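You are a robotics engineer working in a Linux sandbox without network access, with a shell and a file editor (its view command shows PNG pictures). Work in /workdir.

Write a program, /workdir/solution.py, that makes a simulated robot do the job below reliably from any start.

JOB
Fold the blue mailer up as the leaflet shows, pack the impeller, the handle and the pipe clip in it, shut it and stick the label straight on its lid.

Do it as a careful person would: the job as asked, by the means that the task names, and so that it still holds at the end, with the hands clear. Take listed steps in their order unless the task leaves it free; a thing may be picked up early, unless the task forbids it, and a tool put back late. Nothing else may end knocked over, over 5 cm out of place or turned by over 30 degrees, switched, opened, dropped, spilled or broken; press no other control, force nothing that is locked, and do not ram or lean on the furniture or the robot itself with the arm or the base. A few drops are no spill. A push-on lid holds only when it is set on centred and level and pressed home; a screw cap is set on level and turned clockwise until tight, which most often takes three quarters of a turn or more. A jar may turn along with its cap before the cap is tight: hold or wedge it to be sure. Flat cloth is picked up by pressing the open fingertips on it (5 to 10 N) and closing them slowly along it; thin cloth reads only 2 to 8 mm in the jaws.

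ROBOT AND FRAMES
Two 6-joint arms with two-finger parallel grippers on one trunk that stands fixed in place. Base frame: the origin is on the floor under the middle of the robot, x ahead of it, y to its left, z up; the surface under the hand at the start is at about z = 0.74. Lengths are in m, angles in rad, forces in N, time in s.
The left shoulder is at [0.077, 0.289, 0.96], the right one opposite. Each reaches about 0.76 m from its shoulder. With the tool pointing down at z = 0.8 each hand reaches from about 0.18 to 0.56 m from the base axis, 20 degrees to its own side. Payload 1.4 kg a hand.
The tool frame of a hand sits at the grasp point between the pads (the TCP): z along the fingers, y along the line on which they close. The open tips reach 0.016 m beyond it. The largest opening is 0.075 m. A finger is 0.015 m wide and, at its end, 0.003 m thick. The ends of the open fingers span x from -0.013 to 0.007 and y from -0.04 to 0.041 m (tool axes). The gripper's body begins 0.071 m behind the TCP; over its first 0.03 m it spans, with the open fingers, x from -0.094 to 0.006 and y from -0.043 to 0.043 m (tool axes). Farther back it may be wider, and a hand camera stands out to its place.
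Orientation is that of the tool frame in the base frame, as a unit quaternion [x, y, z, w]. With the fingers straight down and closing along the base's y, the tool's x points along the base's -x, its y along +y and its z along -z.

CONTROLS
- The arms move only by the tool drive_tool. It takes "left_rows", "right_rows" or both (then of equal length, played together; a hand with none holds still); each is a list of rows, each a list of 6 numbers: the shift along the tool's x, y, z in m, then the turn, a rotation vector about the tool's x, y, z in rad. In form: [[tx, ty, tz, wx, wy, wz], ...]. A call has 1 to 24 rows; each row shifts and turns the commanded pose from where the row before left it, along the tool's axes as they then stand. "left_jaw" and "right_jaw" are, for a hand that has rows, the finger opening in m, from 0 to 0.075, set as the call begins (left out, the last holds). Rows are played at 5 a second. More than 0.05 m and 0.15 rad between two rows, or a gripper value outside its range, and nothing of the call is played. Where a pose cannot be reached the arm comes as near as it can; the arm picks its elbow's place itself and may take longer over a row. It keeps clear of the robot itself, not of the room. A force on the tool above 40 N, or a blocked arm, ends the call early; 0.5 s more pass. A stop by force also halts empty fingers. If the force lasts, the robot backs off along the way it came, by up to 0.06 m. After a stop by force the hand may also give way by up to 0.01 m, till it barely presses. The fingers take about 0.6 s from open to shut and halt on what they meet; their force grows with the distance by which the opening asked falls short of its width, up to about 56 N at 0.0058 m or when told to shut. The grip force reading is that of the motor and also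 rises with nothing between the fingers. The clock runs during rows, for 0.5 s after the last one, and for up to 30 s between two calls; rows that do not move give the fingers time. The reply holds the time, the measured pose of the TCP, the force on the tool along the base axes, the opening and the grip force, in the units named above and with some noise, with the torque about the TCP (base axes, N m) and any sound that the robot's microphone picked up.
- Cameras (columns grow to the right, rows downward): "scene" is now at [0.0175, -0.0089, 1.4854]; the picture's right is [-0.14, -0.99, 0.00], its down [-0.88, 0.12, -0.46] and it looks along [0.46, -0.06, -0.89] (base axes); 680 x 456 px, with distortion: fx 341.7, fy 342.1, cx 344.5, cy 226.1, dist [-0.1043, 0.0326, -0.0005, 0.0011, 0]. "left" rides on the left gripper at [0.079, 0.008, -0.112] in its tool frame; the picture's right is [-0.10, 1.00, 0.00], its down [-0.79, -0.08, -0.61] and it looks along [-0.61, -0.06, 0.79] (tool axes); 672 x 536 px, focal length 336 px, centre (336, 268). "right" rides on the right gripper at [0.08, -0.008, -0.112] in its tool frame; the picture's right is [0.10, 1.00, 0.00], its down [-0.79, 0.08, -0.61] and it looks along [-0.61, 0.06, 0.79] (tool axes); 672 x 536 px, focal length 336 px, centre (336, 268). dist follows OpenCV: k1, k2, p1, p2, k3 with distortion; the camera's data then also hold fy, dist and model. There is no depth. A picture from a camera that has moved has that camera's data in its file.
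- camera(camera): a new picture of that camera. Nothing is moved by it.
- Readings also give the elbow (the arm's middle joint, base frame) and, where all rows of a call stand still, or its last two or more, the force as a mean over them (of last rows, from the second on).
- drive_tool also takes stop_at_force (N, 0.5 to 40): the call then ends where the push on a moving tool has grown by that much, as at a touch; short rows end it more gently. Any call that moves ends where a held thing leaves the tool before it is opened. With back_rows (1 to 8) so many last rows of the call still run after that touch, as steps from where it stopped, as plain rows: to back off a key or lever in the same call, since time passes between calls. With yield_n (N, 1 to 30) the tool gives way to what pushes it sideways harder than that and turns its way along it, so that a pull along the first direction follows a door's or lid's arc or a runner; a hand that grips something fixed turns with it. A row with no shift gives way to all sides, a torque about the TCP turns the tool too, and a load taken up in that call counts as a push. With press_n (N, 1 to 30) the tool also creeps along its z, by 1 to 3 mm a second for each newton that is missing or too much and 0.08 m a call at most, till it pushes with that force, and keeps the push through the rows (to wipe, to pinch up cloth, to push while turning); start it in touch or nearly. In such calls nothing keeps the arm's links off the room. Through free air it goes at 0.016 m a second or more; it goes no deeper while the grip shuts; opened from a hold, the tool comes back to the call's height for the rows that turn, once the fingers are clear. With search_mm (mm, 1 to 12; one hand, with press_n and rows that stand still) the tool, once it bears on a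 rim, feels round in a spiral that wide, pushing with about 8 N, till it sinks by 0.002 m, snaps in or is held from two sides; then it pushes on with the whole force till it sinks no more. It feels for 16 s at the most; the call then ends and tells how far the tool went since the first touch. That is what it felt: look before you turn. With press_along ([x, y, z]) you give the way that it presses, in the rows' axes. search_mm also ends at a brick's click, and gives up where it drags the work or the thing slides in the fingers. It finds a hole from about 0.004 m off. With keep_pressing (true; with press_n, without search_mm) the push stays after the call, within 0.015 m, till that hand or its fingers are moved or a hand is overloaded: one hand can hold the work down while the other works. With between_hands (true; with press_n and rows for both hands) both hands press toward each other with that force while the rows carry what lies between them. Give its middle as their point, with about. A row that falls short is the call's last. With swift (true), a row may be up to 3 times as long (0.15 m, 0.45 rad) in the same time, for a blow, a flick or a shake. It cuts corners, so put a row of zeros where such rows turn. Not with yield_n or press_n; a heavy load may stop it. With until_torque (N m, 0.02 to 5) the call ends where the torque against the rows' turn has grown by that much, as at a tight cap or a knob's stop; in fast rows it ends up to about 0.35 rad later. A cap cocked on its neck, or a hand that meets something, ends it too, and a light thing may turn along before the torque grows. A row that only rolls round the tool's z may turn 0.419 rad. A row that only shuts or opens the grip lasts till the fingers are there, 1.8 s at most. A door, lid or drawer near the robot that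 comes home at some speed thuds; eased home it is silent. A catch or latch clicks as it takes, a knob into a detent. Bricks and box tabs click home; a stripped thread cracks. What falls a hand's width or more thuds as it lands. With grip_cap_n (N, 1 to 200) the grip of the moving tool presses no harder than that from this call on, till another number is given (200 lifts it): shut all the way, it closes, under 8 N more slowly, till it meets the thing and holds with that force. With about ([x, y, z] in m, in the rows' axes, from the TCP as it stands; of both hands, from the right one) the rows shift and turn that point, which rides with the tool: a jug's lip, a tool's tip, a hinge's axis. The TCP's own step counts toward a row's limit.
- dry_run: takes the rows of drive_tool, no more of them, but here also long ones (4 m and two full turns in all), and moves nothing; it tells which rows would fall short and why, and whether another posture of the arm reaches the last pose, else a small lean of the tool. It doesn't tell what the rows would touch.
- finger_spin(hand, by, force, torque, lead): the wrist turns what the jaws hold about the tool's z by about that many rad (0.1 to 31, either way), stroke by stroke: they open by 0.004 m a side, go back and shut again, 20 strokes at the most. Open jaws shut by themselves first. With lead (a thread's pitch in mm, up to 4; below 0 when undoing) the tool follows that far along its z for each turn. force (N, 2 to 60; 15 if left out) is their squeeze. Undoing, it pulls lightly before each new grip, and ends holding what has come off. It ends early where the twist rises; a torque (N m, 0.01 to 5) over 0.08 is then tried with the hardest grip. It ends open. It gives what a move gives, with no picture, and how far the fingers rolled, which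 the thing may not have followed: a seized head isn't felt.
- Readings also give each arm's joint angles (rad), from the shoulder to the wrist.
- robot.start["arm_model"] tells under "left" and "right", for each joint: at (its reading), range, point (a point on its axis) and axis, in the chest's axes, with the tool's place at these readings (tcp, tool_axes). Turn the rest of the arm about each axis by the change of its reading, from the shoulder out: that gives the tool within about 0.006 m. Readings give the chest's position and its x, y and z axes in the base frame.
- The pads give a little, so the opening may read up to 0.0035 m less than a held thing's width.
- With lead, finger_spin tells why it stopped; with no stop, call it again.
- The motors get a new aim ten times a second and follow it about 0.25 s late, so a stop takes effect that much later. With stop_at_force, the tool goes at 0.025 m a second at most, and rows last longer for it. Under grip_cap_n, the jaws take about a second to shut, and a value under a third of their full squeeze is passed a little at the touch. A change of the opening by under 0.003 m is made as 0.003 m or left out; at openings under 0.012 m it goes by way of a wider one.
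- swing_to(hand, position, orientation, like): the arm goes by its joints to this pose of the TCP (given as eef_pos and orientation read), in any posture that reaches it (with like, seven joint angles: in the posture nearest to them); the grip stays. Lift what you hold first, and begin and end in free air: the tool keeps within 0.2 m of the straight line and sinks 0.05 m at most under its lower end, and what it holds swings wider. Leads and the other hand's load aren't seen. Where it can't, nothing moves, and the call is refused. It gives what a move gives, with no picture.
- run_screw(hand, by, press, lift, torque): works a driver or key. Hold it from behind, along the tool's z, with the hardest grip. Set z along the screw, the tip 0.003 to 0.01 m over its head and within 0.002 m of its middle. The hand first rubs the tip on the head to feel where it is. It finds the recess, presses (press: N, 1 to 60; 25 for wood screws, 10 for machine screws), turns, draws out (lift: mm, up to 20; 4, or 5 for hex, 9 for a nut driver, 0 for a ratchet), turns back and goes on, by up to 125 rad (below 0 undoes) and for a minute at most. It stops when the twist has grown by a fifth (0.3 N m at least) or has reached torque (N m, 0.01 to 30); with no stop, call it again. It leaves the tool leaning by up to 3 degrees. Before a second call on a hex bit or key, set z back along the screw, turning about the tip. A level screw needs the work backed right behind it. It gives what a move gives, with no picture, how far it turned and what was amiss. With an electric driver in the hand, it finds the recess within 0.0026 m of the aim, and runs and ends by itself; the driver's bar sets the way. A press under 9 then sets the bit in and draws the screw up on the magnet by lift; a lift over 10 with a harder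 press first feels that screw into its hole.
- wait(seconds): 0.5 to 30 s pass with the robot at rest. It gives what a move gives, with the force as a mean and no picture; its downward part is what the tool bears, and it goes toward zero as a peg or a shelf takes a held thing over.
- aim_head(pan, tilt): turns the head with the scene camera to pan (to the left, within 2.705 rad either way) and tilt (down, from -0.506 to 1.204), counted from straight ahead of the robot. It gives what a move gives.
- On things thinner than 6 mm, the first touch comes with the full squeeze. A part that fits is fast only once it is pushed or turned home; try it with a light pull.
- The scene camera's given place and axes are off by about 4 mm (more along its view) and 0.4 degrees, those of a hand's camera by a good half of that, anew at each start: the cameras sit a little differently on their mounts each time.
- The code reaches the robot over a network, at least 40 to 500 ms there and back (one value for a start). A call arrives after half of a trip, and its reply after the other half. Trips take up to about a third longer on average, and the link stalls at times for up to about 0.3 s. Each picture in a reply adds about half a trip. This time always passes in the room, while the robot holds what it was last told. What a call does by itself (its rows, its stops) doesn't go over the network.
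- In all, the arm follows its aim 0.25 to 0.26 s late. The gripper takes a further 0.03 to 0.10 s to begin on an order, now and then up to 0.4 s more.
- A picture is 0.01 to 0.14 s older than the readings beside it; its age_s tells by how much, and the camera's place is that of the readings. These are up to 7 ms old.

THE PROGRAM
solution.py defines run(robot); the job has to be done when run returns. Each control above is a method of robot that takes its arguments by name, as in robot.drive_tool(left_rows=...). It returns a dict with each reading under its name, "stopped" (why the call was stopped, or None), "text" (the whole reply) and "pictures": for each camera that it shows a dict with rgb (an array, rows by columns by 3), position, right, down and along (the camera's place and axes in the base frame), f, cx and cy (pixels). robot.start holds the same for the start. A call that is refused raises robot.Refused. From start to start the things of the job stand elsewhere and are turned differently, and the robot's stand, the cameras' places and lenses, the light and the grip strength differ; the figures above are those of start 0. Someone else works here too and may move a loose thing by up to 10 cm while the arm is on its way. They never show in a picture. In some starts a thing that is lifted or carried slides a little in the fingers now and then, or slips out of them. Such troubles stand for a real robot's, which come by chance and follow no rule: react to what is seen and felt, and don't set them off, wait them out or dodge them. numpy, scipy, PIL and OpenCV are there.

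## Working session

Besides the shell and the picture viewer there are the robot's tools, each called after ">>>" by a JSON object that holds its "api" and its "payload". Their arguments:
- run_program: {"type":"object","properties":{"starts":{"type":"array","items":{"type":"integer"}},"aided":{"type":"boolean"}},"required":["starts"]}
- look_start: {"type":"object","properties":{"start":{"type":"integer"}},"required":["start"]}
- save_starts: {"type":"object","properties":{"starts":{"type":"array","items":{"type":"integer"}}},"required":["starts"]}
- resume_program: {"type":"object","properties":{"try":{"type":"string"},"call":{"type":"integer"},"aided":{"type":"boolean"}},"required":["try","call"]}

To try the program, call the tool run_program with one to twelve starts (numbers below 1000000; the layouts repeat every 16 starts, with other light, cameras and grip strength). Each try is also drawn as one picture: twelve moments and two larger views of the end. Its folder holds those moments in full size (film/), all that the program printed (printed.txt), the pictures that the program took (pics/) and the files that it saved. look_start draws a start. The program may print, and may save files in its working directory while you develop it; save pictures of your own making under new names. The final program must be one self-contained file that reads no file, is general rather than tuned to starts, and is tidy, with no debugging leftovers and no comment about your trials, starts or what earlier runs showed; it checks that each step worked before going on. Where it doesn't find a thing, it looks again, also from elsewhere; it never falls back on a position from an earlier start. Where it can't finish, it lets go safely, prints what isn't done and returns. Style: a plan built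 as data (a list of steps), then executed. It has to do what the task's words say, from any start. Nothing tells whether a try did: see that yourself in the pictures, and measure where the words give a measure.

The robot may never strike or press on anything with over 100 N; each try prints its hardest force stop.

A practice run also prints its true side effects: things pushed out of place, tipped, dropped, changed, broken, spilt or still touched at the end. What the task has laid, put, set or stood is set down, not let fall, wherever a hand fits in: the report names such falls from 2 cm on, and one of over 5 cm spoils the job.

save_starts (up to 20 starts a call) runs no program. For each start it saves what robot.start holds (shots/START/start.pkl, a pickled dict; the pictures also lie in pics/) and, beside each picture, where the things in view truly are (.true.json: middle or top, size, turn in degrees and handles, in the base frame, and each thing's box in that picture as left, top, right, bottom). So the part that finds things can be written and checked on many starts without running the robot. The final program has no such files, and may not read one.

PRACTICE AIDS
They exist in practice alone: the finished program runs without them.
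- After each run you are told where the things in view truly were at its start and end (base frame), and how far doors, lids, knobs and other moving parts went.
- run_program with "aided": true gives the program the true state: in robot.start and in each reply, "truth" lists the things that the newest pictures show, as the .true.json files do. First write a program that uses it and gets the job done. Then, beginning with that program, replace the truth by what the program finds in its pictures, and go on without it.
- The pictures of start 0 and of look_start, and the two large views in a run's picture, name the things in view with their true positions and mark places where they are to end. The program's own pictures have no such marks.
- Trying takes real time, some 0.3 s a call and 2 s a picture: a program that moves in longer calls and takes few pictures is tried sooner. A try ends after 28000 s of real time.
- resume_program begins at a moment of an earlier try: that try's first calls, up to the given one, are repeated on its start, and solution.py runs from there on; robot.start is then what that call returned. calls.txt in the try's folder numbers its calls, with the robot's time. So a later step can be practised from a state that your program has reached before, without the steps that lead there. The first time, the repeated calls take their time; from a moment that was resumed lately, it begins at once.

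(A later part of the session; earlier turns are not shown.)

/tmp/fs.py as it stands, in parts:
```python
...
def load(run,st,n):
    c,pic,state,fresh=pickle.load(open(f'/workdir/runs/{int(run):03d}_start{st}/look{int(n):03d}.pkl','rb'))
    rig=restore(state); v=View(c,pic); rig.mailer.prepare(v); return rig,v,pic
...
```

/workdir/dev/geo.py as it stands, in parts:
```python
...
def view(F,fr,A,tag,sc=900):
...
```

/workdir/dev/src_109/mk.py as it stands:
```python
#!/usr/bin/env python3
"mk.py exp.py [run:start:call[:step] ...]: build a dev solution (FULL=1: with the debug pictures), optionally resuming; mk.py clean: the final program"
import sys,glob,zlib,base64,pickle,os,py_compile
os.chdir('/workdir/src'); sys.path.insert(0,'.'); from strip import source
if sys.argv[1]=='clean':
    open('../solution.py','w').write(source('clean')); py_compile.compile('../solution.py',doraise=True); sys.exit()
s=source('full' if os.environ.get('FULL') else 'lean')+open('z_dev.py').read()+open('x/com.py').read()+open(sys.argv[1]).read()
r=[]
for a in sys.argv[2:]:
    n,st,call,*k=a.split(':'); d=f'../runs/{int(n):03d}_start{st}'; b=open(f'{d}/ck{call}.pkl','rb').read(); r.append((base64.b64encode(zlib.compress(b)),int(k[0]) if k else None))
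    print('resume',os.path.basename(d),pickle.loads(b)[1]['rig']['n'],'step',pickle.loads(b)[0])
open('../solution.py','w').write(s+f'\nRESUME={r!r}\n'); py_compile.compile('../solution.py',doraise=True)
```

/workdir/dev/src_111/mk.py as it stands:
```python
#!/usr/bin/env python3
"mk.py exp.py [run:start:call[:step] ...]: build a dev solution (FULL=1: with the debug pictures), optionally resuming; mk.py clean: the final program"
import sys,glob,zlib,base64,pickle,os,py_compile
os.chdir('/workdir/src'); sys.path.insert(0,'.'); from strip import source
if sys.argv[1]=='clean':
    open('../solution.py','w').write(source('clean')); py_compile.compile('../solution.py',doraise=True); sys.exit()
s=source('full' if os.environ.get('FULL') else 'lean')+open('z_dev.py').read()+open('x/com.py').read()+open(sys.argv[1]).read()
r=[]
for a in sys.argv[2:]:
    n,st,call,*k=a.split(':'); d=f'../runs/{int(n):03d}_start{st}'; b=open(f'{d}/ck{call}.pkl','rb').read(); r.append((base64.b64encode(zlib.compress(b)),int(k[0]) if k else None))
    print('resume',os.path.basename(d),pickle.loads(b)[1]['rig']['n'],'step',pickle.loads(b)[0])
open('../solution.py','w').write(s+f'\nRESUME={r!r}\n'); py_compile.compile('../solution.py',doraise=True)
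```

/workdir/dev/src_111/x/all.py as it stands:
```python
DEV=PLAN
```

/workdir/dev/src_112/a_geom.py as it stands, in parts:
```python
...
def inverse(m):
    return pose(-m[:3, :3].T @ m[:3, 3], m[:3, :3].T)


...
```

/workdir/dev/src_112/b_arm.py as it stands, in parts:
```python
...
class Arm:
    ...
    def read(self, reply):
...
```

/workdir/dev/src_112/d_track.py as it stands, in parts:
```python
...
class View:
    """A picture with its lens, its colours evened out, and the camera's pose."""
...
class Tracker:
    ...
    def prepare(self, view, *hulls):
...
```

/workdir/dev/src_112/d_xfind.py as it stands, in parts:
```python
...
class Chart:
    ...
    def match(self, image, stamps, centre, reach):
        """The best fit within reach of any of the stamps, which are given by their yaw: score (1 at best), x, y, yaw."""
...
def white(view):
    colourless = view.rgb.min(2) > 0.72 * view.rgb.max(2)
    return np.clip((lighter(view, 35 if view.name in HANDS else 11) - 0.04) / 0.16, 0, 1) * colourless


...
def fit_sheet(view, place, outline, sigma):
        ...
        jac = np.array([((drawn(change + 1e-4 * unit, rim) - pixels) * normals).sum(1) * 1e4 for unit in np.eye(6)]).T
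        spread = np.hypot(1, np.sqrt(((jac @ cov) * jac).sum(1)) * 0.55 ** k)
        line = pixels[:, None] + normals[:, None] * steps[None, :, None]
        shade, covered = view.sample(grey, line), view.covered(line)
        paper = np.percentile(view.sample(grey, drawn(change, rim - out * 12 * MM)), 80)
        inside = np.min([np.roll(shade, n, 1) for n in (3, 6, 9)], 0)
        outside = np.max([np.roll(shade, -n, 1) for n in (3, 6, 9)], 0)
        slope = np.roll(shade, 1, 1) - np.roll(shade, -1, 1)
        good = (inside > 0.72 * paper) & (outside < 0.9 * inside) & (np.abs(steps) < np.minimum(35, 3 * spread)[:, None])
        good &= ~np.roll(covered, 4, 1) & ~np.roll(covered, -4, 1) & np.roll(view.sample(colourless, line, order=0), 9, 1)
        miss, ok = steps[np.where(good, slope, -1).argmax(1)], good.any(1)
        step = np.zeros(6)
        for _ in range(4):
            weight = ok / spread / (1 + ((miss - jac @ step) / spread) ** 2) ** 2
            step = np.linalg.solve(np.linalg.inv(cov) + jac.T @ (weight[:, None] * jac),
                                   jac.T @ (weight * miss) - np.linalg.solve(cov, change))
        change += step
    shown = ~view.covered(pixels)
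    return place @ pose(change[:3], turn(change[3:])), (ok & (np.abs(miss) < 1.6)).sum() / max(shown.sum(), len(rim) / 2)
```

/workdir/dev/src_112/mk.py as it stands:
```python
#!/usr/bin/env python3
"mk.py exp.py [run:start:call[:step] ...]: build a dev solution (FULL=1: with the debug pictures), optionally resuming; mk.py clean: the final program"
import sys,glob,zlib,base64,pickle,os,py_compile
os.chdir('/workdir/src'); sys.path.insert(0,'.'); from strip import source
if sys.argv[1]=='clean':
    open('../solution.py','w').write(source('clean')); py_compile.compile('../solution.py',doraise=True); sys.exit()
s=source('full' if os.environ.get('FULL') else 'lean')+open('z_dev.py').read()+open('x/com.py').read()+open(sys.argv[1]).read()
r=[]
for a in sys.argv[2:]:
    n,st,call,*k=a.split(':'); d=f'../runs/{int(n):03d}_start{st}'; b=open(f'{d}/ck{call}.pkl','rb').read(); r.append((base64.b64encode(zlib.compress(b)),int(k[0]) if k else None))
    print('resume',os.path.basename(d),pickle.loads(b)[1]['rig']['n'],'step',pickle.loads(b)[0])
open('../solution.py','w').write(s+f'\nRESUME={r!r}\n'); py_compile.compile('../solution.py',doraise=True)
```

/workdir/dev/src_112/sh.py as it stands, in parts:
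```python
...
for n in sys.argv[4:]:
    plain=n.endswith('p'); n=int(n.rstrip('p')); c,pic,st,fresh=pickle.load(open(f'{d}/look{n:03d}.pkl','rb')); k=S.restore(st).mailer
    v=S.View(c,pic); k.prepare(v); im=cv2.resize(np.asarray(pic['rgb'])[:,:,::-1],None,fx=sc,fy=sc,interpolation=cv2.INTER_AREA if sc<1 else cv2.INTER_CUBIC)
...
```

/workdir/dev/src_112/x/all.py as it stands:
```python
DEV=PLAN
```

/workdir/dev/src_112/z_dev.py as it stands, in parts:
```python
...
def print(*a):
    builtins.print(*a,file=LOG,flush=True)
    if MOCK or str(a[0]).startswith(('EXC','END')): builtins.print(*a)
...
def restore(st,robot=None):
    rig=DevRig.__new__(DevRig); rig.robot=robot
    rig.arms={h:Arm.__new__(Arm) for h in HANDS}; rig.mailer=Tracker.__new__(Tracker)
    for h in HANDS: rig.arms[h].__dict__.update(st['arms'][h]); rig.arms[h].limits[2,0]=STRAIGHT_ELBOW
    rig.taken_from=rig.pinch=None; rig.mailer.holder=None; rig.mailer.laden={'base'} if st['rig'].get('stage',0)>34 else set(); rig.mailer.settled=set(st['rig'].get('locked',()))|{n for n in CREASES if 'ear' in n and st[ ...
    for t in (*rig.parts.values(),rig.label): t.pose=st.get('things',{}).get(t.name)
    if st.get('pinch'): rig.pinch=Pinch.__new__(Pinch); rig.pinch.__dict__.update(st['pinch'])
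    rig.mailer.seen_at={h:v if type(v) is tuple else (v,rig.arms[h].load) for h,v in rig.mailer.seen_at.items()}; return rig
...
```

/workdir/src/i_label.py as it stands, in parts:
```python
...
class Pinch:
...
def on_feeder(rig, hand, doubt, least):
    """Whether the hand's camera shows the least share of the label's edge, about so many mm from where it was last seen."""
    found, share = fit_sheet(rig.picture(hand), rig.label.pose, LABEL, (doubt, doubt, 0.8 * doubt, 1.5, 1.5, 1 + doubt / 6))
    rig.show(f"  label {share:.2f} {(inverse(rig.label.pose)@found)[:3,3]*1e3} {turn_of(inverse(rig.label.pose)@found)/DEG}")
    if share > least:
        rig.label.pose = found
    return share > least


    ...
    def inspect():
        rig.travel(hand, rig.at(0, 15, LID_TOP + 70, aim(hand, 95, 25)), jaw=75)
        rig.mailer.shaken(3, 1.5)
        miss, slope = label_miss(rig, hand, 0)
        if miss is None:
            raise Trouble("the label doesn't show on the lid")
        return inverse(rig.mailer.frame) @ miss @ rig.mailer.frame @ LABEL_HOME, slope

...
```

```bash
ls /tmp/*.py; cat /tmp/lp.py /tmp/ed.py /tmp/pinch.py; cat /workdir/src/lg.sh; cd /workdir/src; ./lg.sh 113 214 54 56 | cut -c1-220 | head -70; df -h /workdir | tail -1
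```

```text
/tmp/agree.py
/tmp/ck.py
/tmp/curl.py
/tmp/det.py
/tmp/dig.py
/tmp/e1.py
/tmp/e2.py
/tmp/e3.py
/tmp/e4.py
/tmp/e5.py
/tmp/ed.py
/tmp/endm.py
/tmp/est.py
/tmp/f.py
/tmp/fs.py
/tmp/l8.py
/tmp/lean_109.py
/tmp/lf.py
/tmp/lint.py
/tmp/locks.py
/tmp/lp.py
/tmp/lt.py
/tmp/lt2.py
/tmp/opts.py
/tmp/pinch.py
/tmp/q.py
/tmp/sol_p1.py
/tmp/straight.py
/tmp/t.py
/tmp/t1.py
/tmp/t2.py
/tmp/t3.py
import sys,pickle,os; os.chdir('/tmp'); sys.path.insert(0,'/workdir'); import solution as S, numpy as np, cv2
run,st=sys.argv[1].split(':'); ims=[]
for n in sys.argv[2:]:
    c,pic,state,fresh=pickle.load(open(f'/workdir/runs/{int(run):03d}_start{st}/look{int(n):03d}.pkl','rb'))
    im=np.ascontiguousarray(np.asarray(pic['rgb'])[...,::-1]); im=cv2.copyMakeBorder(im,0,536-im.shape[0],0,680-im.shape[1],0); ims.append(im)
while len(ims)%2: ims.append(ims[0]*0)
cv2.imwrite('/tmp/m.png',np.vstack([np.hstack(ims[k:k+2]) for k in range(0,len(ims),2)]))
def sub(f,a,b,n=1):
    s=open('/workdir/src/'+f).read(); assert s.count(a)>=1,(f,a); assert n==0 or s.count(a)==1,('many',f,a); open('/workdir/src/'+f,'w').write(s.replace(a,b))
import re,glob,sys,numpy as np
for d in sorted(glob.glob('/workdir/runs/*_start*')):
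    if int(d.split('/')[-1][:3])<int(sys.argv[1]): continue
    try: L=open(d+'/log.txt').read()
    except: continue
    for m in re.finditer(r'^pinch \S+ corner (\S+) rise (\d+).*?\n((?:(?!^pinch |^==).*\n)*)',L,re.M):
        b=m.group(3); r=np.radians(int(m.group(2))); lab=re.findall(r'  label (\S+) \[([^\]]*)\]',b); sh=re.search(r'^shut \[([^\]]*)\].* t(\d+) z\[\S+ (\S+)\]',b,re.M); at=re.search(r'^at \[([^\]]*)\]',b,re.M)
        f=lambda s:np.array(s.split(),float)
        print(d[-12:],int(d.split('start')[1])%16,'c',m.group(1),'rise',m.group(2),'fits',[s for s,_ in lab],'2nd',lab[1][1] if len(lab)>1 else '', 'cross at %.1f'%(f(at.group(1))[0]-f(at.group(1))[2]*np.tan(r)) if at else '','shut %.1f'%(f(sh.group(1))[0]-f(sh.group(1))[2]*np.tan(r)) if sh else '',sh and sh.group(3))
#!/bin/bash
# lg.sh run start from to : part of a log, without the slide's rows
sed -n "/^== ${3:-0} /,/^== ${4:-999} /p" /workdir/runs/$(printf %03d $1)_start$2/log.txt | grep -v '^    [0-9]' | grep -v "^  !! [0-9]* \[.stops so far[^,]*,[^,]*N.\]$" | cut -c1-${W:-190}
== 54 take_label @763 t=1821
back #766 box(374,18,30) e(4,-1,-0) 
pinch 7.5 corner 1 rise 45 30 z [10.  0.  0.] x [  0. -10.  -0.] #767 
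lookout True #767 
  label 0.62 [ -2.    3.6 -35.8] [0.1 1.  0.3] #769 
  label 0.62 [ -1.8   3.9 -37.6] [0.2 0.2 0.2] #770 
  label 0.63 [ -2.1   3.5 -35.2] [-0.2  1.3  0.3] #771 
EXC 54 @771 the label isn't where it was ['take_label', 'see_label']
Trouble in laying the label on the lid: the label isn't where it was.
stock front89/? back91/? lid93/? tuck85/? lo89/89.6 lt89/89.5 li89/89.9 lfe89/? lbe89/? lw91/91.3 ro90/? rt90/? ri90/? rfe89/? rbe89/? rw90/? #785 box(374,18,29) e(4,-1,0) 
== 54 take_label @785 t=1875
back #788 
pinch 7.5 corner 1 rise 45 30 z [10.  0.  0.] x [  0. -10.  -0.] #789 
lookout True #789 
  label 0.66 [-2.5 -3.9 -1.5] [-0.2 -0.3  0.1] #791 
  label 0.60 [  0.8   1.4 -37.1] [-0.1  0.5  0.2] #792 
  label 0.66 [-2.5 -3.8 -1.3] [-0.1 -0.2  0.1] #793 
  label 0.89 [-1.9  1.7  1.6] [-0.5 -0.2 -0.3] #796 box(374,18,30) e(4,-1,-0) 
at [19.7 41.6 16. ] meant [18.3 42.  12. ] #801 
shut [20.4 43.3 17.1] L[-210. -379.   75.] yaw-65 t0 z[0.814, 0.816] f[0.413, -0.437, 0.777] #802 r:[-183.8 -336.    92.1] F[ 0  0 -3] j0.0/46 
peel [15.3 -2.1 20. ] L[-210. -379.   75.] yaw-65 t0 z[0.814, 0.816] f[0.413, -0.437, 0.777] #803 r:[-178.  -345.9  112.5] F[3 0 0] j0.0/46 
peel [15.1 -1.7 17.9] L[-210. -379.   75.] yaw-65 t0 z[0.814, 0.816] f[0.413, -0.437, 0.777] #804 r:[-183.4 -347.8  128.5] F[ 0  1 -2] j0.0/46 
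peel [ 4.7 -0.3  6.1] L[-210. -379.   75.] yaw-65 t0 z[0.814, 0.816] f[0.413, -0.437, 0.777] #805 r:[-197.5 -343.9  140.2] F[-1 -1 -2] j0.0/46 
peel [-1.  -0.4 -4.3] L[-210. -379.   75.] yaw-65 t0 z[0.814, 0.816] f[0.413, -0.437, 0.777] #806 r:[-204.7 -341.9  162.9] F[-4  0 -1] j0.0/46 
  label 0.55 [ 1.4 -1.1 -0.2] [-0.1 -0.5  0.4] #807 
== 55 lay_label @807 t=1916
  watch (np.float64(0.04481583859554334), np.float64(0.018923693240271475)) (np.float64(0.0012968043883311417), np.float32(0.98290396), np.int64(178), 196) #811 box(374,18,29) e(4,-1,0) 
  watch (np.float64(0.0786484215722273), np.float64(0.011557542198207)) (np.float64(0.001496773482775585), np.float32(0.97123635), np.int64(100), 112) #815 
  miss 0.10 [-18.7   2.2  10.2] -1.4 [ 0.5 30.2 -1.3] L[-203. -383.   75.] yaw-64 t0 z[0.814, 0.816] f[0.413, -0.437, 0.777] #817 
low #819 
hold #825 l:[26.1  8.2 68.6] F[-1  4 15] j0.0/42 lid=91 tuck=88
out L[-203. -383.   75.] yaw-64 t0 z[0.814, 0.816] f[0.413, -0.437, 0.777] #827 r:[-62.1  27.8 121.9] F[ 2  1 -3] j12.0/0 l:[26.1  8.1 68.6] F[-2  4 16] j0.0/42 
== 56 press_label @835 t=1979
/dev/vda        252G   13G   69G  16% /
```

```bash
cd /workdir/src; sed -n 1,110p d_track.py
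```

```text
# ---------------------------------------------------------------- seeing

class View:
    """A picture with its lens, its colours evened out, and the camera's pose."""

    def __init__(self, name, picture):
        self.name = name
        self.focus = np.array([picture["f"], picture.get("fy", picture["f"])])
        self.centre = np.array([picture["cx"], picture["cy"]])
        self.dist = np.array(picture.get("dist", np.zeros(5)))
        axes = np.c_[picture["right"], picture["down"], picture["along"]]
        self.told = pose(picture["position"], Rotation.from_matrix(axes).as_matrix())
        self.pose = self.told
        rgb = cv2.GaussianBlur(np.asarray(picture["rgb"]).astype(np.float32), (0, 0), 0.6)
        spread = (rgb.max(2) - rgb.min(2)) / (rgb.max(2) + 1)
        grey = rgb[(spread < 0.3) & (rgb.mean(2) > 70)]
        white = np.median(grey / grey.mean(1)[:, None], 0) if len(grey) > 2000 else np.ones(3)
        self.rgb = rgb / white.astype(np.float32)
        self.blue = self.rgb[..., 2] - self.rgb[..., 0]
        self.tint = self.blue / (self.rgb[..., 2] + self.rgb[..., 0] + 20)
        self.hidden = np.zeros(self.blue.shape, np.uint8)

    @property
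    def eye(self):
        return self.pose[:3, 3]

    def depth(self, points):
        return (points - self.eye) @ self.pose[:3, 2]

    def project(self, points):
        local = (points - self.eye) @ self.pose[:3, :3]
        x, y = (local[:, :2] / np.maximum(local[:, 2:], 0.005)).T
        k1, k2, p1, p2, k3 = self.dist
        r = np.minimum(x * x + y * y, 2.0)
        gain = 1 + k1 * r + k2 * r * r + k3 * r ** 3
        flat = np.c_[x * gain + 2 * p1 * x * y + p2 * (r + 2 * x * x),
                     y * gain + p1 * (r + 2 * y * y) + 2 * p2 * x * y]
        return flat * self.focus + self.centre

    def hide(self, hulls):
        """Mark what the robot's own parts cover."""
        self.hidden[:] = 0
        for corners in hulls:
            corners = corners[self.depth(corners) > 0.015]
            if len(corners) > 2:
                outline = cv2.convexHull(np.clip(self.project(corners), -9000, 9000).astype(np.int32))
                cv2.fillConvexPoly(self.hidden, outline, 1)
        self.hidden = cv2.dilate(self.hidden, np.ones((7, 7), np.uint8))

    def weigh(self):
        """A coarse map: 1 where the picture is blue, -1 where it isn't, 0 where it can't tell."""
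        self.shrink = 4 if self.name in HANDS else 2
        evidence = np.clip((self.tint - 0.17) / 0.08, -1, 1) * (1 - self.hidden)
        evidence[(evidence < 0) & (self.rgb.max(2) < 45)] = 0
        self.evidence = cv2.resize(evidence, None, fx=1 / self.shrink, fy=1 / self.shrink, interpolation=cv2.INTER_AREA)

    def paint(self, mask, corners):
        """Add a convex polygon to a mask of the coarse map's size."""
        depth = self.depth(corners) - 0.02
        if depth.min() < 0:
            after, beyond = np.roll(corners, -1, 0), np.roll(depth, -1)
            cuts = corners + (after - corners) * (depth / (depth - beyond + 1e-12))[:, None]
            corners = np.stack([corners, cuts], 1)[np.c_[depth >= 0, depth * beyond < 0]]
        if len(corners) > 2:
            pixels = (self.project(corners) + 0.5) / self.shrink - 0.5
            cv2.fillConvexPoly(mask, np.round(pixels * 8).astype(np.int32), 1, shift=3)

    def sample(self, image, pixels, outside=0.0, order=1):
        return map_coordinates(image, [pixels[..., 1], pixels[..., 0]], order=order, cval=outside)

    def covered(self, pixels):
        return self.sample(self.hidden, pixels, 1, 0) > 0

    def blue_ends(self, pixels, normals, radius):
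        """How far along each normal the blue ends, the nearest such place within radius, or nan."""
        steps = np.arange(-np.ceil(radius.max()) - 3, np.ceil(radius.max()) + 3.1, 0.5)
        line = pixels[:, None] + normals[:, None] * steps[None, :, None]
        blue, tint, covered = self.sample(self.blue, line), self.sample(self.tint, line), self.covered(line)
        n = len(steps)

        def at(values, k):
            return values[:, 6 + k:n - 6 + k]

        inside = (at(blue, -3) + at(blue, -5)) / 2
        good = (at(tint, -4) > 0.22) & (at(tint, -6) > 0.22) & ~at(covered, -4) & ~at(covered, 4)
        good &= np.minimum(at(tint, 2), at(tint, 4)) < 0.55 * at(tint, -5)
        good &= np.minimum(at(blue, 2), at(blue, 4)) < 0.5 * inside
        slope = [at(blue, k - 1) - at(blue, k + 1) for k in (-1, 0, 1)]
        good &= (slope[1] >= slope[0]) & (slope[1] > slope[2]) & (slope[1] > 0.17 * inside)
        found = steps[6:-6] + 0.25 * (slope[0] - slope[2]) / np.minimum(slope[0] - 2 * slope[1] + slope[2], -1e-3)
        found = np.where(good & (np.abs(steps[6:-6]) <= radius[:, None]), found, np.inf)
        best = found[np.arange(len(found)), np.abs(found).argmin(1)]
        return np.where(np.isfinite(best), best, np.nan)


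PLACE = np.arange(3)
ANGLE = {name: 3 + k for k, name in enumerate(CREASES)}
OFFSET = {hand: 3 + len(CREASES) + 6 * k + np.arange(6) for k, hand in enumerate(HANDS)}
MOUNT = {name: 15 + len(CREASES) + 6 * k + np.arange(6) for k, name in enumerate(HANDS + ("scene",))}
PLAY = np.array([6, 5, 7, 6, 4, 4]) * 1e-3


class Tracker:
    """A Kalman filter over the mailer's place and creases and the errors of arms and cameras.

    It fits the outlines of the panels to the edges of the blue in a picture."""

    def __init__(self, arms):
        self.arms = arms
        sigma = np.full(MOUNT["scene"][-1] + 1, 0.3 * DEG)
```

```bash
cd /workdir/src; ./mk.py x/all.py; cp ../solution.py /tmp/devsol.py; ./mk.py clean; sed -i 's/import solution as S/import devsol as S/; s#sys.path.insert(0,./workdir.)#sys.path.insert(0,"/tmp")#' /tmp/lp.py; python3 /tmp/lp.py 113:214 769 791 796 807; cd /workdir/runs; grep -h -m1 '^peel' 11[13]_start*/log.txt 109_start*/log.txt | cut -c1-60
```

```text
peel [-0.7 -1.5  4.5] L[ -16. -380.   88.] yaw-36 t0 z[0.814
peel [ 1.2 -2.1  4.9] L[-261. -311.   93.] yaw-33 t1 z[0.814
peel [-1.9  4.7 -4.1] L[ -62. -581.   80.] yaw10 t0 z[0.814,
peel [-0.3 -1.7  3.4] L[-210. -353.   91.] yaw-29 t0 z[0.814
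peel [-2.3 -0.   6.3] L[ -97. -383.   88.] yaw6 t0 z[0.814, 
peel [ 1.6 -0.4  4.6] L[-198. -391.   88.] yaw-62 t0 z[0.814
peel [-0.5  0.9  7.3] L[-112. -386.   88.] yaw-8 t2 z[0.814,
peel [-2.2 -1.3  9.2] L[-309. -456.   93.] yaw-4 t0 z[0.814,
peel [-0.7 -0.8  4.5] L[-134. -319.   88.] yaw-47 t1 z[0.814
peel [ 0.3 -2.6 12.4] L[-116. -470.   92.] yaw11 t14 z[0.814
peel [-0.5  1.8  5.4] L[ -52. -445.   88.] yaw-19 t1 z[0.814
peel [-0.6 -0.4 15.4] L[-133. -323.   91.] yaw-17 t18 z[0.81
peel [ 0.8 -1.6  6.6] L[-107. -384.   89.] yaw5 t6 z[0.814, 
peel [15.3 -2.1 20. ] L[-210. -379.   75.] yaw-65 t0 z[0.814
peel [-0.1  0.4  5.9] L[ -73. -385.   88.] yaw-3 t0 z[0.814,
peel [-3.1  0.8  8.1] L[-292. -469.   93.] yaw-2 t0 z[0.814,
peel [ 0.9 -2.2  3.5] L[-293. -236.   93.] yaw-55 t1 z[0.814
peel [ 0.5 -1.5  3. ] L[-131. -365.   91.] yaw-35 t1 z[0.814
peel [-3.6  0.6  4.3] L[-157. -377.   88.] yaw-23 t1 z[0.814
peel [ 2.8 -0.5  6.3] L[-126. -320.   91.] yaw-16 t0 z[0.814
peel [ 0.8 -0.6  9.6] L[-113. -517.   90.] yaw-4 t9 z[0.814,
peel [2.5 1.6 6.3] L[ -75. -574.   90.] yaw9 t6 z[0.814, 0.8
peel [ 0.  -0.2  2.1] L[-129. -316.   88.] yaw-16 t2 z[0.814
peel [1.8 1.  4.9] L[ -79. -571.   87.] yaw9 t0 z[0.814, 0.8grep: 109_start*/log.txt: No such file or directory
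```

View /tmp/m.png

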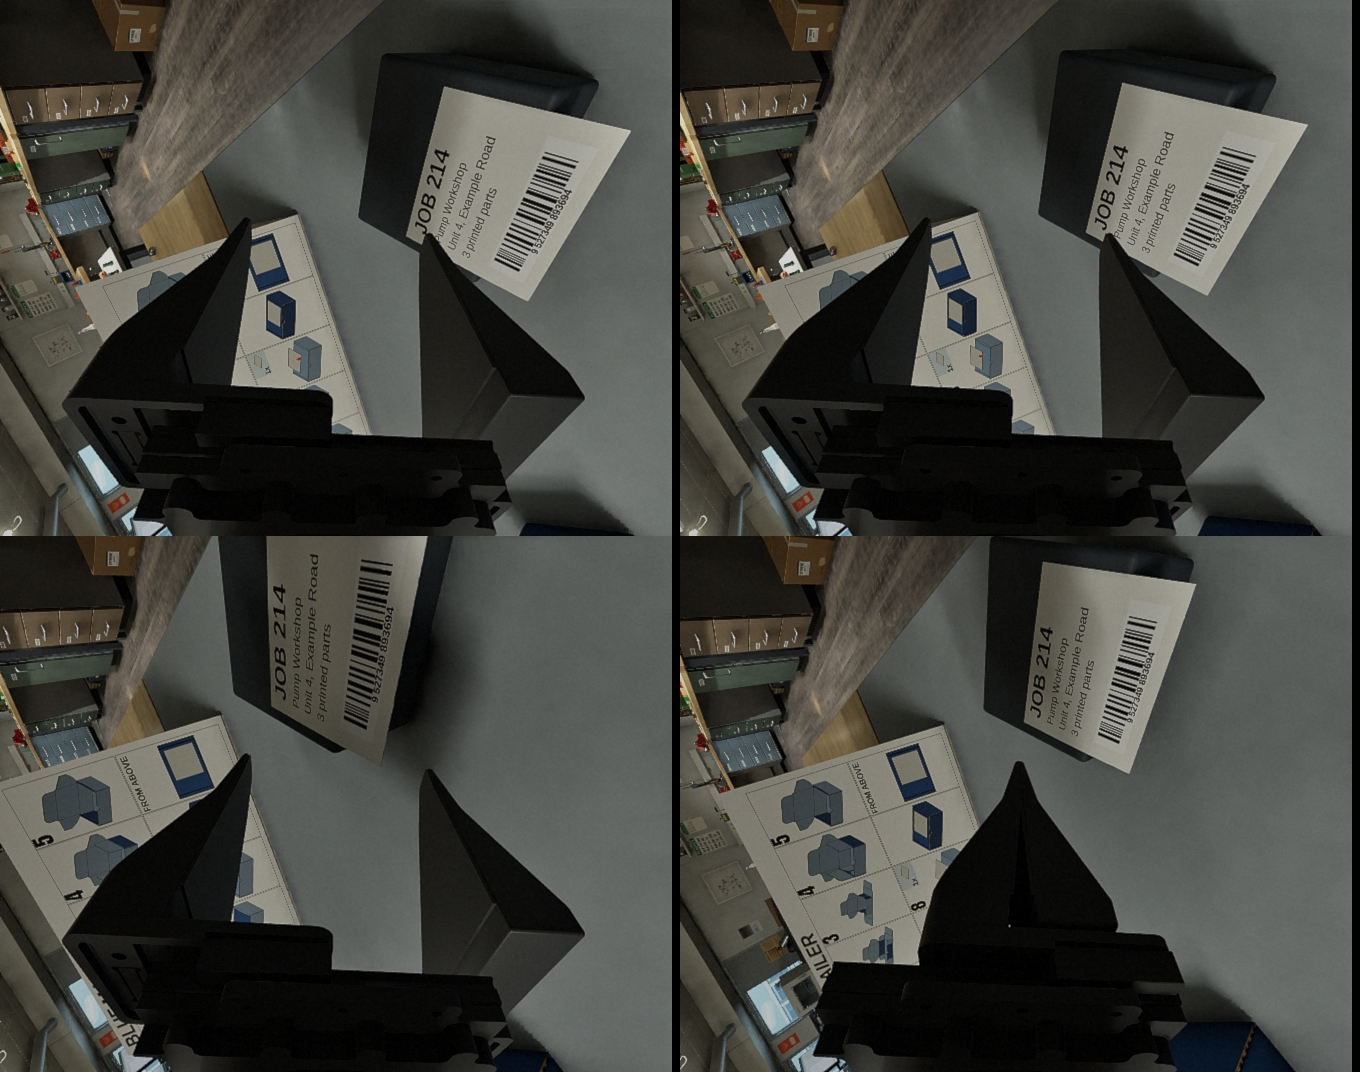

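```bash
cat > /tmp/fs2.py <<'E'
import sys,pickle,os,re,glob,inspect; os.chdir('/tmp'); sys.path.insert(0,'/tmp'); import devsol as S, numpy as np
src=inspect.getsource(S.fit_sheet)
def variant(*subs):
    s=src
    for a,b in subs: assert a in s,a; s=s.replace(a,b)
    d=dict(S.__dict__); exec(s,d); return d['fit_sheet']
V={'old':variant(),'red':variant(('view.rgb.min(2)','view.rgb[..., 0]')),
   'red94':variant(('view.rgb.min(2)','view.rgb[..., 0]'),('0.9 * inside','0.94 * inside')),
   'warm':variant(('view.rgb.min(2)','view.rgb[..., 0] - 0.7*np.clip(view.blue,-15,15)'),('0.9 * inside','0.92 * inside'))}
for d in sorted(glob.glob('/workdir/runs/*_start*')):
    if int(d.split('/')[-1][:3])<int(sys.argv[1]): continue
    try: L=open(d+'/log.txt').read()
    except: continue
    for blk in re.findall(r'^pinch .*\n(?:(?!^pinch |^==).*\n)*',L,re.M):
        peeled=False; first=True; near=False
        for l in blk.split('\n'):
            if l.startswith('peel'): peeled=True
            m=re.match(r'  label (\S+) \[([^\]]*)\].*#(\d+)',l)
            if not m: continue
            n=int(m.group(3))
            try: c,pic,st,fr=pickle.load(open(f'{d}/look{n:03d}.pkl','rb'))
            except Exception as e: continue
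            rig=S.restore(st); v=S.View(c,pic); rig.mailer.prepare(v)
            doubt=5 if peeled else 4 if near else 12
            o=f"{d[-12:]} {n} {'gone?' if peeled else 'near ' if near else 'far  '} log {m.group(1)}"
            for k,f in V.items():
                p,sh=f(v,rig.label.pose,S.LABEL,(doubt,doubt,.8*doubt,1.5,1.5,1+doubt/6))
                o+=f" | {k} {sh:.2f} {(S.inverse(rig.label.pose)@p)[:3,3].round(4)*1e3}"
            print(o,flush=True)
            if float(m.group(1))>0.65 and not peeled and not (d.endswith('214') and n==791): near=True
E
python3 /tmp/fs2.py 111 2>&1 | cut -c1-200
```

```text
111_start161 730 far   log 1.00 | old 0.99 [-3.4 -0.8 -2.3] | red 0.99 [-3.4 -0.9 -2.3] | red94 1.00 [-3.5 -0.8 -2.2] | warm 1.00 [-3.4 -0.8 -2.2]
111_start161 733 near  log 0.96 | old 0.97 [-0.4 -0.5 -0.6] | red 0.96 [-0.2 -0.6 -0.6] | red94 0.96 [-0.2 -0.6 -0.6] | warm 0.96 [-0.3 -0.5 -0.6]
111_start161 742 gone? log 0.09 | old 0.10 [-0.   5.9 -2.6] | red 0.10 [-0.1  5.9  0.2] | red94 0.14 [-0.1  6.6  4.8] | warm 0.12 [-0.1  5.2 -2.5]
111_start162 732 far   log 1.00 | old 1.00 [-1.7 -0.3  3.2] | red 1.00 [-1.8 -0.3  3.2] | red94 1.00 [-1.8 -0.3  3.2] | warm 1.00 [-1.8 -0.2  3.4]
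111_start162 735 near  log 1.00 | old 1.00 [-0.3 -0.3 -0.9] | red 1.00 [-0.3 -0.2 -1. ] | red94 1.00 [-0.3 -0.2 -1. ] | warm 1.00 [-0.3 -0.2 -0.9]
111_start162 744 gone? log 0.03 | old 0.03 [ 0.   0.2 -0. ] | red 0.03 [ 0.   0.2 -0. ] | red94 0.03 [ 0.   0.2 -0. ] | warm 0.03 [ 0.   0.2 -0. ]
111_start163 781 far   log 0.70 | old 1.00 [-8.3 -3.2  4.3] | red 1.00 [-8.3 -3.1  4.3] | red94 1.00 [-8.2 -3.2  4.3] | warm 1.00 [-8.2 -3.4  4.2]
111_start163 784 near  log 0.79 | old 0.81 [ 5.8  5.6 -4.3] | red 0.79 [ 6.   5.5 -4.4] | red94 0.79 [ 6.   5.5 -4.3] | warm 0.83 [ 6.   5.6 -4.3]
111_start163 795 gone? log 0.42 | old 0.44 [ 4.3 -1.8 11.2] | red 0.43 [ 4.9 -2.5 10.9] | red94 0.37 [ 4.7 -2.3 11. ] | warm 0.44 [ 4.5 -2.3 11.3]
111_start164 716 far   log 1.00 | old 1.00 [-0.3 -3.7  4.5] | red 1.00 [-0.3 -3.7  4.6] | red94 1.00 [-0.3 -3.7  4.6] | warm 1.00 [-0.3 -3.7  4.6]
111_start164 719 near  log 1.00 | old 1.00 [-0.2  0.1 -0.8] | red 1.00 [-0.3  0.1 -0.7] | red94 1.00 [-0.3  0.1 -0.7] | warm 1.00 [-0.4  0.1 -0.6]
111_start164 727 gone? log 0.20 | old 0.19 [5.7 7.6 2.6] | red 0.19 [5.1 7.2 2.9] | red94 0.19 [5.8 8.  2.5] | warm 0.14 [5.  6.3 3.3]
111_start165 754 far   log 1.00 | old 1.00 [-3.8 -3.9  4.4] | red 1.00 [-3.8 -3.9  4.3] | red94 1.00 [-4.1 -3.7  4.8] | warm 1.00 [-3.6 -3.9  4.1]
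111_start165 757 near  log 0.95 | old 0.95 [-1.2  2.1  0.8] | red 0.94 [-1.4  2.1  0.9] | red94 0.96 [-1.3  2.1  0.9] | warm 0.96 [-1.2  2.   0.8]
111_start165 766 gone? log 0.13 | old 0.13 [ 0.   8.2 -2.8] | red 0.12 [ 0.   7.9 -1.7] | red94 0.14 [ 0.   8.1 -2.5] | warm 0.16 [-0.   7.9 -3.2]
111_start166 705 far   log 0.99 | old 0.99 [-9.3 -3.9 -0.5] | red 0.99 [-9.3 -3.9 -0.5] | red94 0.99 [-9.3 -3.9 -0.6] | warm 0.99 [-9.3 -3.9 -0.5]
111_start166 708 near  log 0.95 | old 0.95 [ 0.8 -0.5 -0.3] | red 0.95 [ 0.8 -0.5 -0.3] | red94 0.95 [ 0.8 -0.5 -0.3] | warm 0.95 [ 0.8 -0.5 -0.3]
111_start166 717 gone? log 0.04 | old 0.04 [-0.   0.6 -0.6] | red 0.04 [-0.   0.5 -0.9] | red94 0.04 [-0.   0.6 -1.1] | warm 0.04 [-0.   0.6 -1.1]
111_start167 722 far   log 1.00 | old 1.00 [-2.7 -1.8  0.8] | red 1.00 [-2.8 -1.8  0.8] | red94 1.00 [-2.7 -1.8  0.7] | warm 1.00 [-2.8 -1.8  0.9]
111_start167 725 near  log 0.95 | old 0.95 [-2.5 -0.1  0.2] | red 0.95 [-2.2 -0.3  0.1] | red94 0.95 [-2.4 -0.2  0.2] | warm 0.96 [-2.5 -0.1  0.2]
111_start167 734 gone? log 0.07 | old 0.07 [-0.2  9.  -0.2] | red 0.09 [-0.2  8.5 -0.6] | red94 0.07 [-0.3  8.6 -2.9] | warm 0.06 [-0.2  8.9  0. ]
111_start168 783 far   log 1.00 | old 1.00 [-5.9 -1.6  7. ] | red 1.00 [-5.9 -1.5  7. ] | red94 1.00 [-5.9 -1.6  6.9] | warm 1.00 [-5.9 -1.6  6.8]
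111_start168 786 near  log 1.00 | old 1.00 [-1.1 -0.8 -1.4] | red 1.00 [-1.2 -0.7 -1.2] | red94 1.00 [-1.1 -0.8 -1.3] | warm 1.00 [-1.1 -0.8 -1.3]
111_start168 794 gone? log 0.03 | old 0.03 [-0.   0.7 -0.3] | red 0.04 [-0.   0.6 -0.6] | red94 0.04 [-0.   0.7 -0.3] | warm 0.04 [-0.   0.7 -0.3]
111_start169 731 far   log 1.00 | old 1.00 [-3.3 -4.2 -1.4] | red 1.00 [-3.2 -4.2 -1.5] | red94 1.00 [-3.2 -4.2 -1.5] | warm 1.00 [-3.2 -4.2 -1.5]
111_start169 734 near  log 1.00 | old 1.00 [-0.5 -0.3 -0.2] | red 1.00 [-0.4 -0.3 -0.3] | red94 1.00 [-0.4 -0.3 -0.3] | warm 1.00 [-0.4 -0.3 -0.3]
111_start169 743 gone? log 0.05 | old 0.04 [ 0.  -6.1 -0. ] | red 0.03 [-0.   1.4 -0.5] | red94 0.12 [ 0.1 -7.   0.6] | warm 0.13 [ 0.1 -7.  -1. ]
111_start170 756 far   log 1.00 | old 1.00 [-2.6 -2.5  5.4] | red 1.00 [-2.4 -2.5  5.1] | red94 1.00 [-2.4 -2.5  5.1] | warm 1.00 [-2.6 -2.5  5.4]
111_start170 759 near  log 0.95 | old 0.95 [-1.   0.7  0.1] | red 0.95 [-1.1  0.7  0.1] | red94 0.95 [-1.1  0.8  0.2] | warm 0.95 [-1.   0.8  0.1]
111_start170 767 gone? log 0.15 | old 0.15 [ 0.   8.8 -3.5] | red 0.15 [ 0.   8.4 -3.1] | red94 0.15 [-0.   8.3 -2.7] | warm 0.16 [-0.1  9.   1.4]
111_start173 800 far   log 0.99 | old 0.99 [-0.1 -0.1  0.5] | red 0.99 [-0.2 -0.   0.7] | red94 0.99 [-0.2 -0.   0.8] | warm 0.99 [ 0.1 -0.2  0.3]
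111_start173 803 near  log 0.82 | old 0.82 [-2.8 -1.   0.7] | red 0.82 [-2.5 -1.2  0.5] | red94 0.81 [-2.5 -1.3  0.5] | warm 0.83 [-2.8 -1.   0.8]
111_start173 812 gone? log 0.13 | old 0.13 [-1.2  0.6 -0.5] | red 0.12 [-0.8  0.4 -0.4] | red94 0.16 [-0.4  0.6 -0.4] | warm 0.15 [-1.   0.3 -0.5]
111_start175 849 far   log 1.00 | old 1.00 [-7.7  8.7 -0.1] | red 1.00 [-7.6  8.7 -0.2] | red94 1.00 [-7.7  8.7 -0.2] | warm 0.98 [-7.9  8.7  0.1]
111_start175 852 near  log 0.97 | old 0.97 [ 1.3 -1.1 -0.2] | red 0.97 [ 1.3 -1.2 -0.2] | red94 0.99 [ 1.3 -1.2 -0.2] | warm 0.99 [ 1.2 -1.1 -0.2]
111_start175 861 gone? log 0.38 | old 0.38 [11.8  0.9  6.9] | red 0.39 [11.9  0.9  6.9] | red94 0.42 [11.9  0.9  6.9] | warm 0.42 [11.8  1.   6.9]
113_start213 745 far   log 0.99 | old 0.99 [-2.2 -4.3  3.7] | red 0.99 [-2.2 -4.3  3.7] | red94 0.99 [-2.2 -4.3  3.8] | warm 0.99 [-2.3 -4.3  3.8]
113_start213 748 near  log 0.93 | old 0.93 [-3.  -0.  -0.7] | red 0.95 [-2.5 -0.3 -1. ] | red94 0.95 [-2.5 -0.3 -1. ] | warm 0.95 [-2.5 -0.3 -1. ]
113_start213 759 gone? log 0.05 | old 0.05 [0.  1.1 0.6] | red 0.03 [0.  0.8 0.4] | red94 0.05 [0.  1.  0.6] | warm 0.05 [-0.   0.9  0.5]
113_start214 769 far   log 0.62 | old 0.62 [ -2.    3.6 -35.8] | red 0.79 [-4.8 -2.  -0.6] | red94 0.81 [-4.8 -2.  -0.7] | warm 1.00 [-4.8 -1.9 -0.8]
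113_start214 770 far   log 0.62 | old 0.63 [ -2.    3.7 -35.8] | red 0.78 [-4.8 -1.9 -0.7] | red94 0.78 [-4.7 -1.9 -0.8] | warm 0.99 [-4.8 -1.9 -0.6]
113_start214 771 far   log 0.63 | old 0.63 [ -2.1   3.5 -35.2] | red 0.80 [-4.8 -1.8 -0.9] | red94 0.79 [-4.8 -1.9 -0.8] | warm 1.00 [-4.8 -1.9 -0.8]
113_start214 791 far   log 0.66 | old 0.66 [-2.5 -3.9 -1.5] | red 0.96 [-2.5 -4.1 -0.7] | red94 0.96 [-2.5 -4.1 -0.6] | warm 1.00 [-2.5 -4.1 -0.7]
113_start214 792 far   log 0.60 | old 0.66 [-2.4 -3.9 -1.4] | red 0.90 [-2.5 -4.2 -0.5] | red94 0.90 [-2.5 -4.1 -0.5] | warm 0.99 [-2.5 -4.1 -0.5]
113_start214 793 far   log 0.66 | old 0.66 [-2.5 -3.8 -1.3] | red 0.93 [-2.5 -4.  -0.5] | red94 0.93 [-2.5 -4.1 -0.4] | warm 0.99 [-2.5 -4.1 -0.5]
113_start214 796 near  log 0.89 | old 0.89 [-1.9  1.7  1.6] | red 0.89 [-1.7  1.8  1.4] | red94 0.91 [-1.6  1.9  1.3] | warm 0.91 [-1.6  1.9  1.3]
113_start214 807 gone? log 0.55 | old 0.55 [ 1.4 -1.1 -0.2] | red 0.56 [ 1.4 -1.1 -0.2] | red94 0.56 [ 1.4 -1.1 -0.2] | warm 0.59 [ 1.4 -1.1 -0.2]
113_start215 736 far   log 1.00 | old 1.00 [-2.8  1.2  1.4] | red 1.00 [-2.9  1.2  1.4] | red94 1.00 [-2.9  1.2  1.4] | warm 1.00 [-2.8  1.2  1.4]
113_start215 739 near  log 0.96 | old 0.96 [-2.   1.2  0.2] | red 0.96 [-1.9  1.2  0.1] | red94 0.96 [-1.9  1.2  0.1] | warm 0.97 [-2.   1.3  0.2]
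113_start215 750 gone? log 0.15 | old 0.15 [-0.1 10.6  1.2] | red 0.14 [-0.1  9.5 -3.1] | red94 0.15 [-0.   9.8 -2.1] | warm 0.14 [-0.1  9.7 -2.2]
113_start216 797 far   log 0.90 | old 0.90 [-6.3 -1.5  2.9] | red 0.92 [-6.3 -1.4  3.1] | red94 0.92 [-6.3 -1.4  3.2] | warm 0.95 [-6.3 -1.4  3.2]
113_start216 800 near  log 1.00 | old 1.00 [-0.6  0.   1.6] | red 1.00 [-0.7  0.1  1.7] | red94 1.00 [-0.7  0.1  1.7] | warm 1.00 [-0.7  0.   1.5]
113_start216 811 gone? log 0.04 | old 0.04 [ 0.  -0.1  0.3] | red 0.04 [-0.   0.1 -0. ] | red94 0.05 [-0.  -0.4 -0.3] | warm 0.05 [-5.3  0.  -0.6]
113_start219 748 far   log 0.99 | old 0.99 [-3.6 -0.8  5.2] | red 0.99 [-3.6 -0.8  5.3] | red94 0.99 [-3.6 -0.8  5.3] | warm 0.99 [-3.6 -0.8  5.3]
113_start219 751 near  log 1.00 | old 1.00 [-1.9  2.6 -0.7] | red 1.00 [-1.9  2.6 -0.7] | red94 1.00 [-1.9  2.6 -0.7] | warm 1.00 [-1.9  2.6 -0.7]
113_start219 762 gone? log 0.08 | old 0.08 [-5.2 -1.8  0.1] | red 0.10 [-5.  -1.7  0.2] | red94 0.08 [-5.  -1.9 -0.3] | warm 0.10 [-5.2 -1.8  0.4]
113_start220 757 far   log 1.00 | old 1.00 [ 2.8  3.5 -0.1] | red 1.00 [ 2.8  3.4 -0.1] | red94 1.00 [ 2.8  3.5 -0. ] | warm 1.00 [2.8 3.5 0. ]
113_start220 760 near  log 0.98 | old 0.98 [-1.5 -1.2  0.1] | red 0.98 [-1.5 -1.3  0.1] | red94 0.98 [-1.5 -1.3  0.1] | warm 0.98 [-1.5 -1.3  0.2]
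113_start220 771 gone? log 0.29 | old 0.29 [3.4 6.7 1.3] | red 0.28 [3.5 7.  1.8] | red94 0.29 [3.1 7.2 1.8] | warm 0.24 [3.8 6.1 0.8]
113_start222 717 far   log 1.00 | old 1.00 [-6.  -5.7  3.8] | red 1.00 [-5.9 -5.7  3.8] | red94 1.00 [-5.9 -5.7  3.7] | warm 1.00 [-6.  -5.7  3.9]
113_start222 720 near  log 0.95 | old 0.95 [-1.5  1.  -0.7] | red 0.95 [-1.4  0.9 -0.8] | red94 0.95 [-1.4  0.9 -0.8] | warm 0.96 [-1.5  1.  -0.7]
113_start222 731 gone? log 0.09 | old 0.09 [-0.2  3.9  5.2] | red 0.12 [-0.2  4.4  5.9] | red94 0.11 [-0.2  4.8  5.8] | warm 0.07 [-0.   0.5  0.7]
113_start223 843 far   log 1.00 | old 1.00 [-1.2  8.8 -3.2] | red 1.00 [-1.2  8.8 -2.9] | red94 1.00 [-1.2  8.8 -3. ] | warm 1.00 [-1.2  8.8 -3.1]
113_start223 846 near  log 0.99 | old 0.99 [-1.4 -1.  -0.6] | red 0.99 [-1.4 -1.  -0.7] | red94 0.99 [-1.4 -1.  -0.7] | warm 0.98 [-1.3 -1.1 -0.7]
113_start223 857 gone? log 0.26 | old 0.26 [ 0.2  7.9 -4.1] | red 0.28 [ 0.4  8.8 -3.9] | red94 0.27 [ 0.1  8.  -4. ] | warm 0.27 [ 0.5  8.5 -4. ]
113_start224 718 far   log 1.00 | old 1.00 [-3.4 -2.5  3.3] | red 1.00 [-3.4 -2.5  3.4] | red94 1.00 [-3.4 -2.5  3.3] | warm 1.00 [-3.4 -2.5  3.5]
113_start224 721 near  log 0.93 | old 0.93 [-2.3 -0.7 -1. ] | red 0.93 [-2.  -0.7 -1.2] | red94 0.93 [-2.1 -0.7 -1.1] | warm 0.93 [-1.9 -0.8 -1.2]
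113_start224 732 gone? log 0.15 | old 0.15 [-0.   9.6 -3. ] | red 0.13 [-0.1 10.5 -2.2] | red94 0.15 [-0.1 11.8  3.7] | warm 0.15 [-0.1 10.2 -1.6]
113_start227 792 far   log 0.97 | old 0.97 [-10.2  -4.5   4.9] | red 0.97 [-10.2  -4.5   4.9] | red94 0.97 [-10.2  -4.5   5. ] | warm 0.97 [-10.1  -4.6   4.8]
113_start227 795 near  log 0.86 | old 0.86 [-0.2  1.1 -0.8] | red 0.88 [-0.2  1.  -0.7] | red94 0.88 [-0.2  1.1 -0.8] | warm 0.91 [-0.3  1.1 -0.7]
113_start227 806 gone? log 0.06 | old 0.06 [-0.  0. -0.] | red 0.03 [1.5 0.1 0.5] | red94 0.07 [-3.4 -2.6 -1.7] | warm 0.04 [-0.2 -0.2  0.1]
113_start239 939 far   log 0.99 | old 0.99 [-2.9 -1.1 -3.5] | red 0.99 [-2.9 -1.1 -3.5] | red94 0.99 [-2.8 -1.  -3.5] | warm 0.99 [-2.9 -1.1 -3.5]
113_start239 942 near  log 0.98 | old 0.98 [-0.1 -0.5  2. ] | red 0.98 [-0.2 -0.5  2.1] | red94 0.98 [-0.1 -0.4  2. ] | warm 0.99 [-0.3 -0.4  2.1]
113_start239 953 gone? log 0.30 | old 0.30 [14.3  4.5  6.2] | red 0.31 [14.3  4.3  6.2] | red94 0.31 [14.3  4.3  6.3] | warm 0.31 [14.3  4.4  6.2]
113_start243 816 far   log 0.99 | old 0.99 [-9.3 -3.7  6.6] | red 1.00 [-9.3 -3.7  6.6] | red94 1.00 [-9.3 -3.8  6.4] | warm 1.00 [-9.3 -3.8  6.5]
113_start243 819 near  log 0.92 | old 0.92 [-2.8 -1.1 -2.5] | red 0.94 [-2.9 -1.  -2.4] | red94 0.94 [-2.9 -1.  -2.4] | warm 0.98 [-3.  -1.  -2.4]
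113_start243 844 far   log 1.00 | old 1.00 [-9.  -3.2  3.8] | red 1.00 [-8.8 -3.5  3.2] | red94 1.00 [-8.9 -3.4  3.5] | warm 1.00 [-8.6 -3.6  2.9]
113_start243 847 near  log 0.94 | old 0.94 [-3.  -0.1 -2.2] | red 0.97 [-3.  -0.  -2.2] | red94 0.97 [-3.  -0.  -2.2] | warm 0.98 [-2.8 -0.3 -2.4]
113_start243 857 gone? log 0.02 | old 0.02 [-0.5  0.1 -0.3] | red 0.05 [ 0.2  0.5 -0.3] | red94 0.05 [ 0.2  0.5 -0.2] | warm 0.05 [ 0.1  0.7 -0.4]
```

```bash
cat > /tmp/fs3.py <<'E'
import sys,pickle,os,re,glob,inspect; os.chdir('/tmp'); sys.path.insert(0,'/tmp'); import devsol as S, numpy as np, cv2
src=inspect.getsource(S.fit_sheet)
def variant(*subs):
    s=src
    for a,b in subs: assert a in s,a; s=s.replace(a,b)
    d=dict(S.__dict__); exec(s,d); return d['fit_sheet']
f=variant(('view.rgb.min(2)','view.rgb[..., 0] - 0.7*np.clip(view.blue,-15,15)'),('0.9 * inside','0.92 * inside'),("    shown = ~","    globals()['DBG']=(pixels,ok,miss,paper,normals)\n    shown = ~"))
ims=[]
for a in sys.argv[1:]:
    r,s,n=a.split(':'); c,pic,st,fr=pickle.load(open(f'/workdir/runs/{int(r):03d}_start{s}/look{int(n):03d}.pkl','rb'))
    rig=S.restore(st); v=S.View(c,pic); rig.mailer.prepare(v); doubt=5
    p,sh=f(v,rig.label.pose,S.LABEL,(doubt,doubt,.8*doubt,1.5,1.5,1+doubt/6))
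    px,ok,miss,paper,nn=f.__globals__['DBG']; print(a,sh,paper)
    im=np.ascontiguousarray(np.clip(np.asarray(pic['rgb'])[...,::-1]*1.3,0,255).astype(np.uint8)); im[v.hidden>0]//=2
    for q,o,m in zip(px,ok,miss): cv2.circle(im,tuple(q.round().astype(int).tolist()),2,(0,255,0) if o and abs(m)<1.6 else (0,200,255) if o else (0,0,255),-1)
    ims.append(im)
while len(ims)%2: ims.append(ims[0]*0)
cv2.imwrite('/tmp/m.png',np.vstack([np.hstack(ims[k:k+2]) for k in range(0,len(ims),2)]))
E
python3 /tmp/fs3.py 113:214:807 113:214:796 111:163:795 111:175:861
```

```text
113:214:807 0.5851063829787234 165.0138
113:214:796 0.9090909090909091 96.94772
111:163:795 0.44155844155844154 220.19727
111:175:861 0.41935483870967744 56.931335
```

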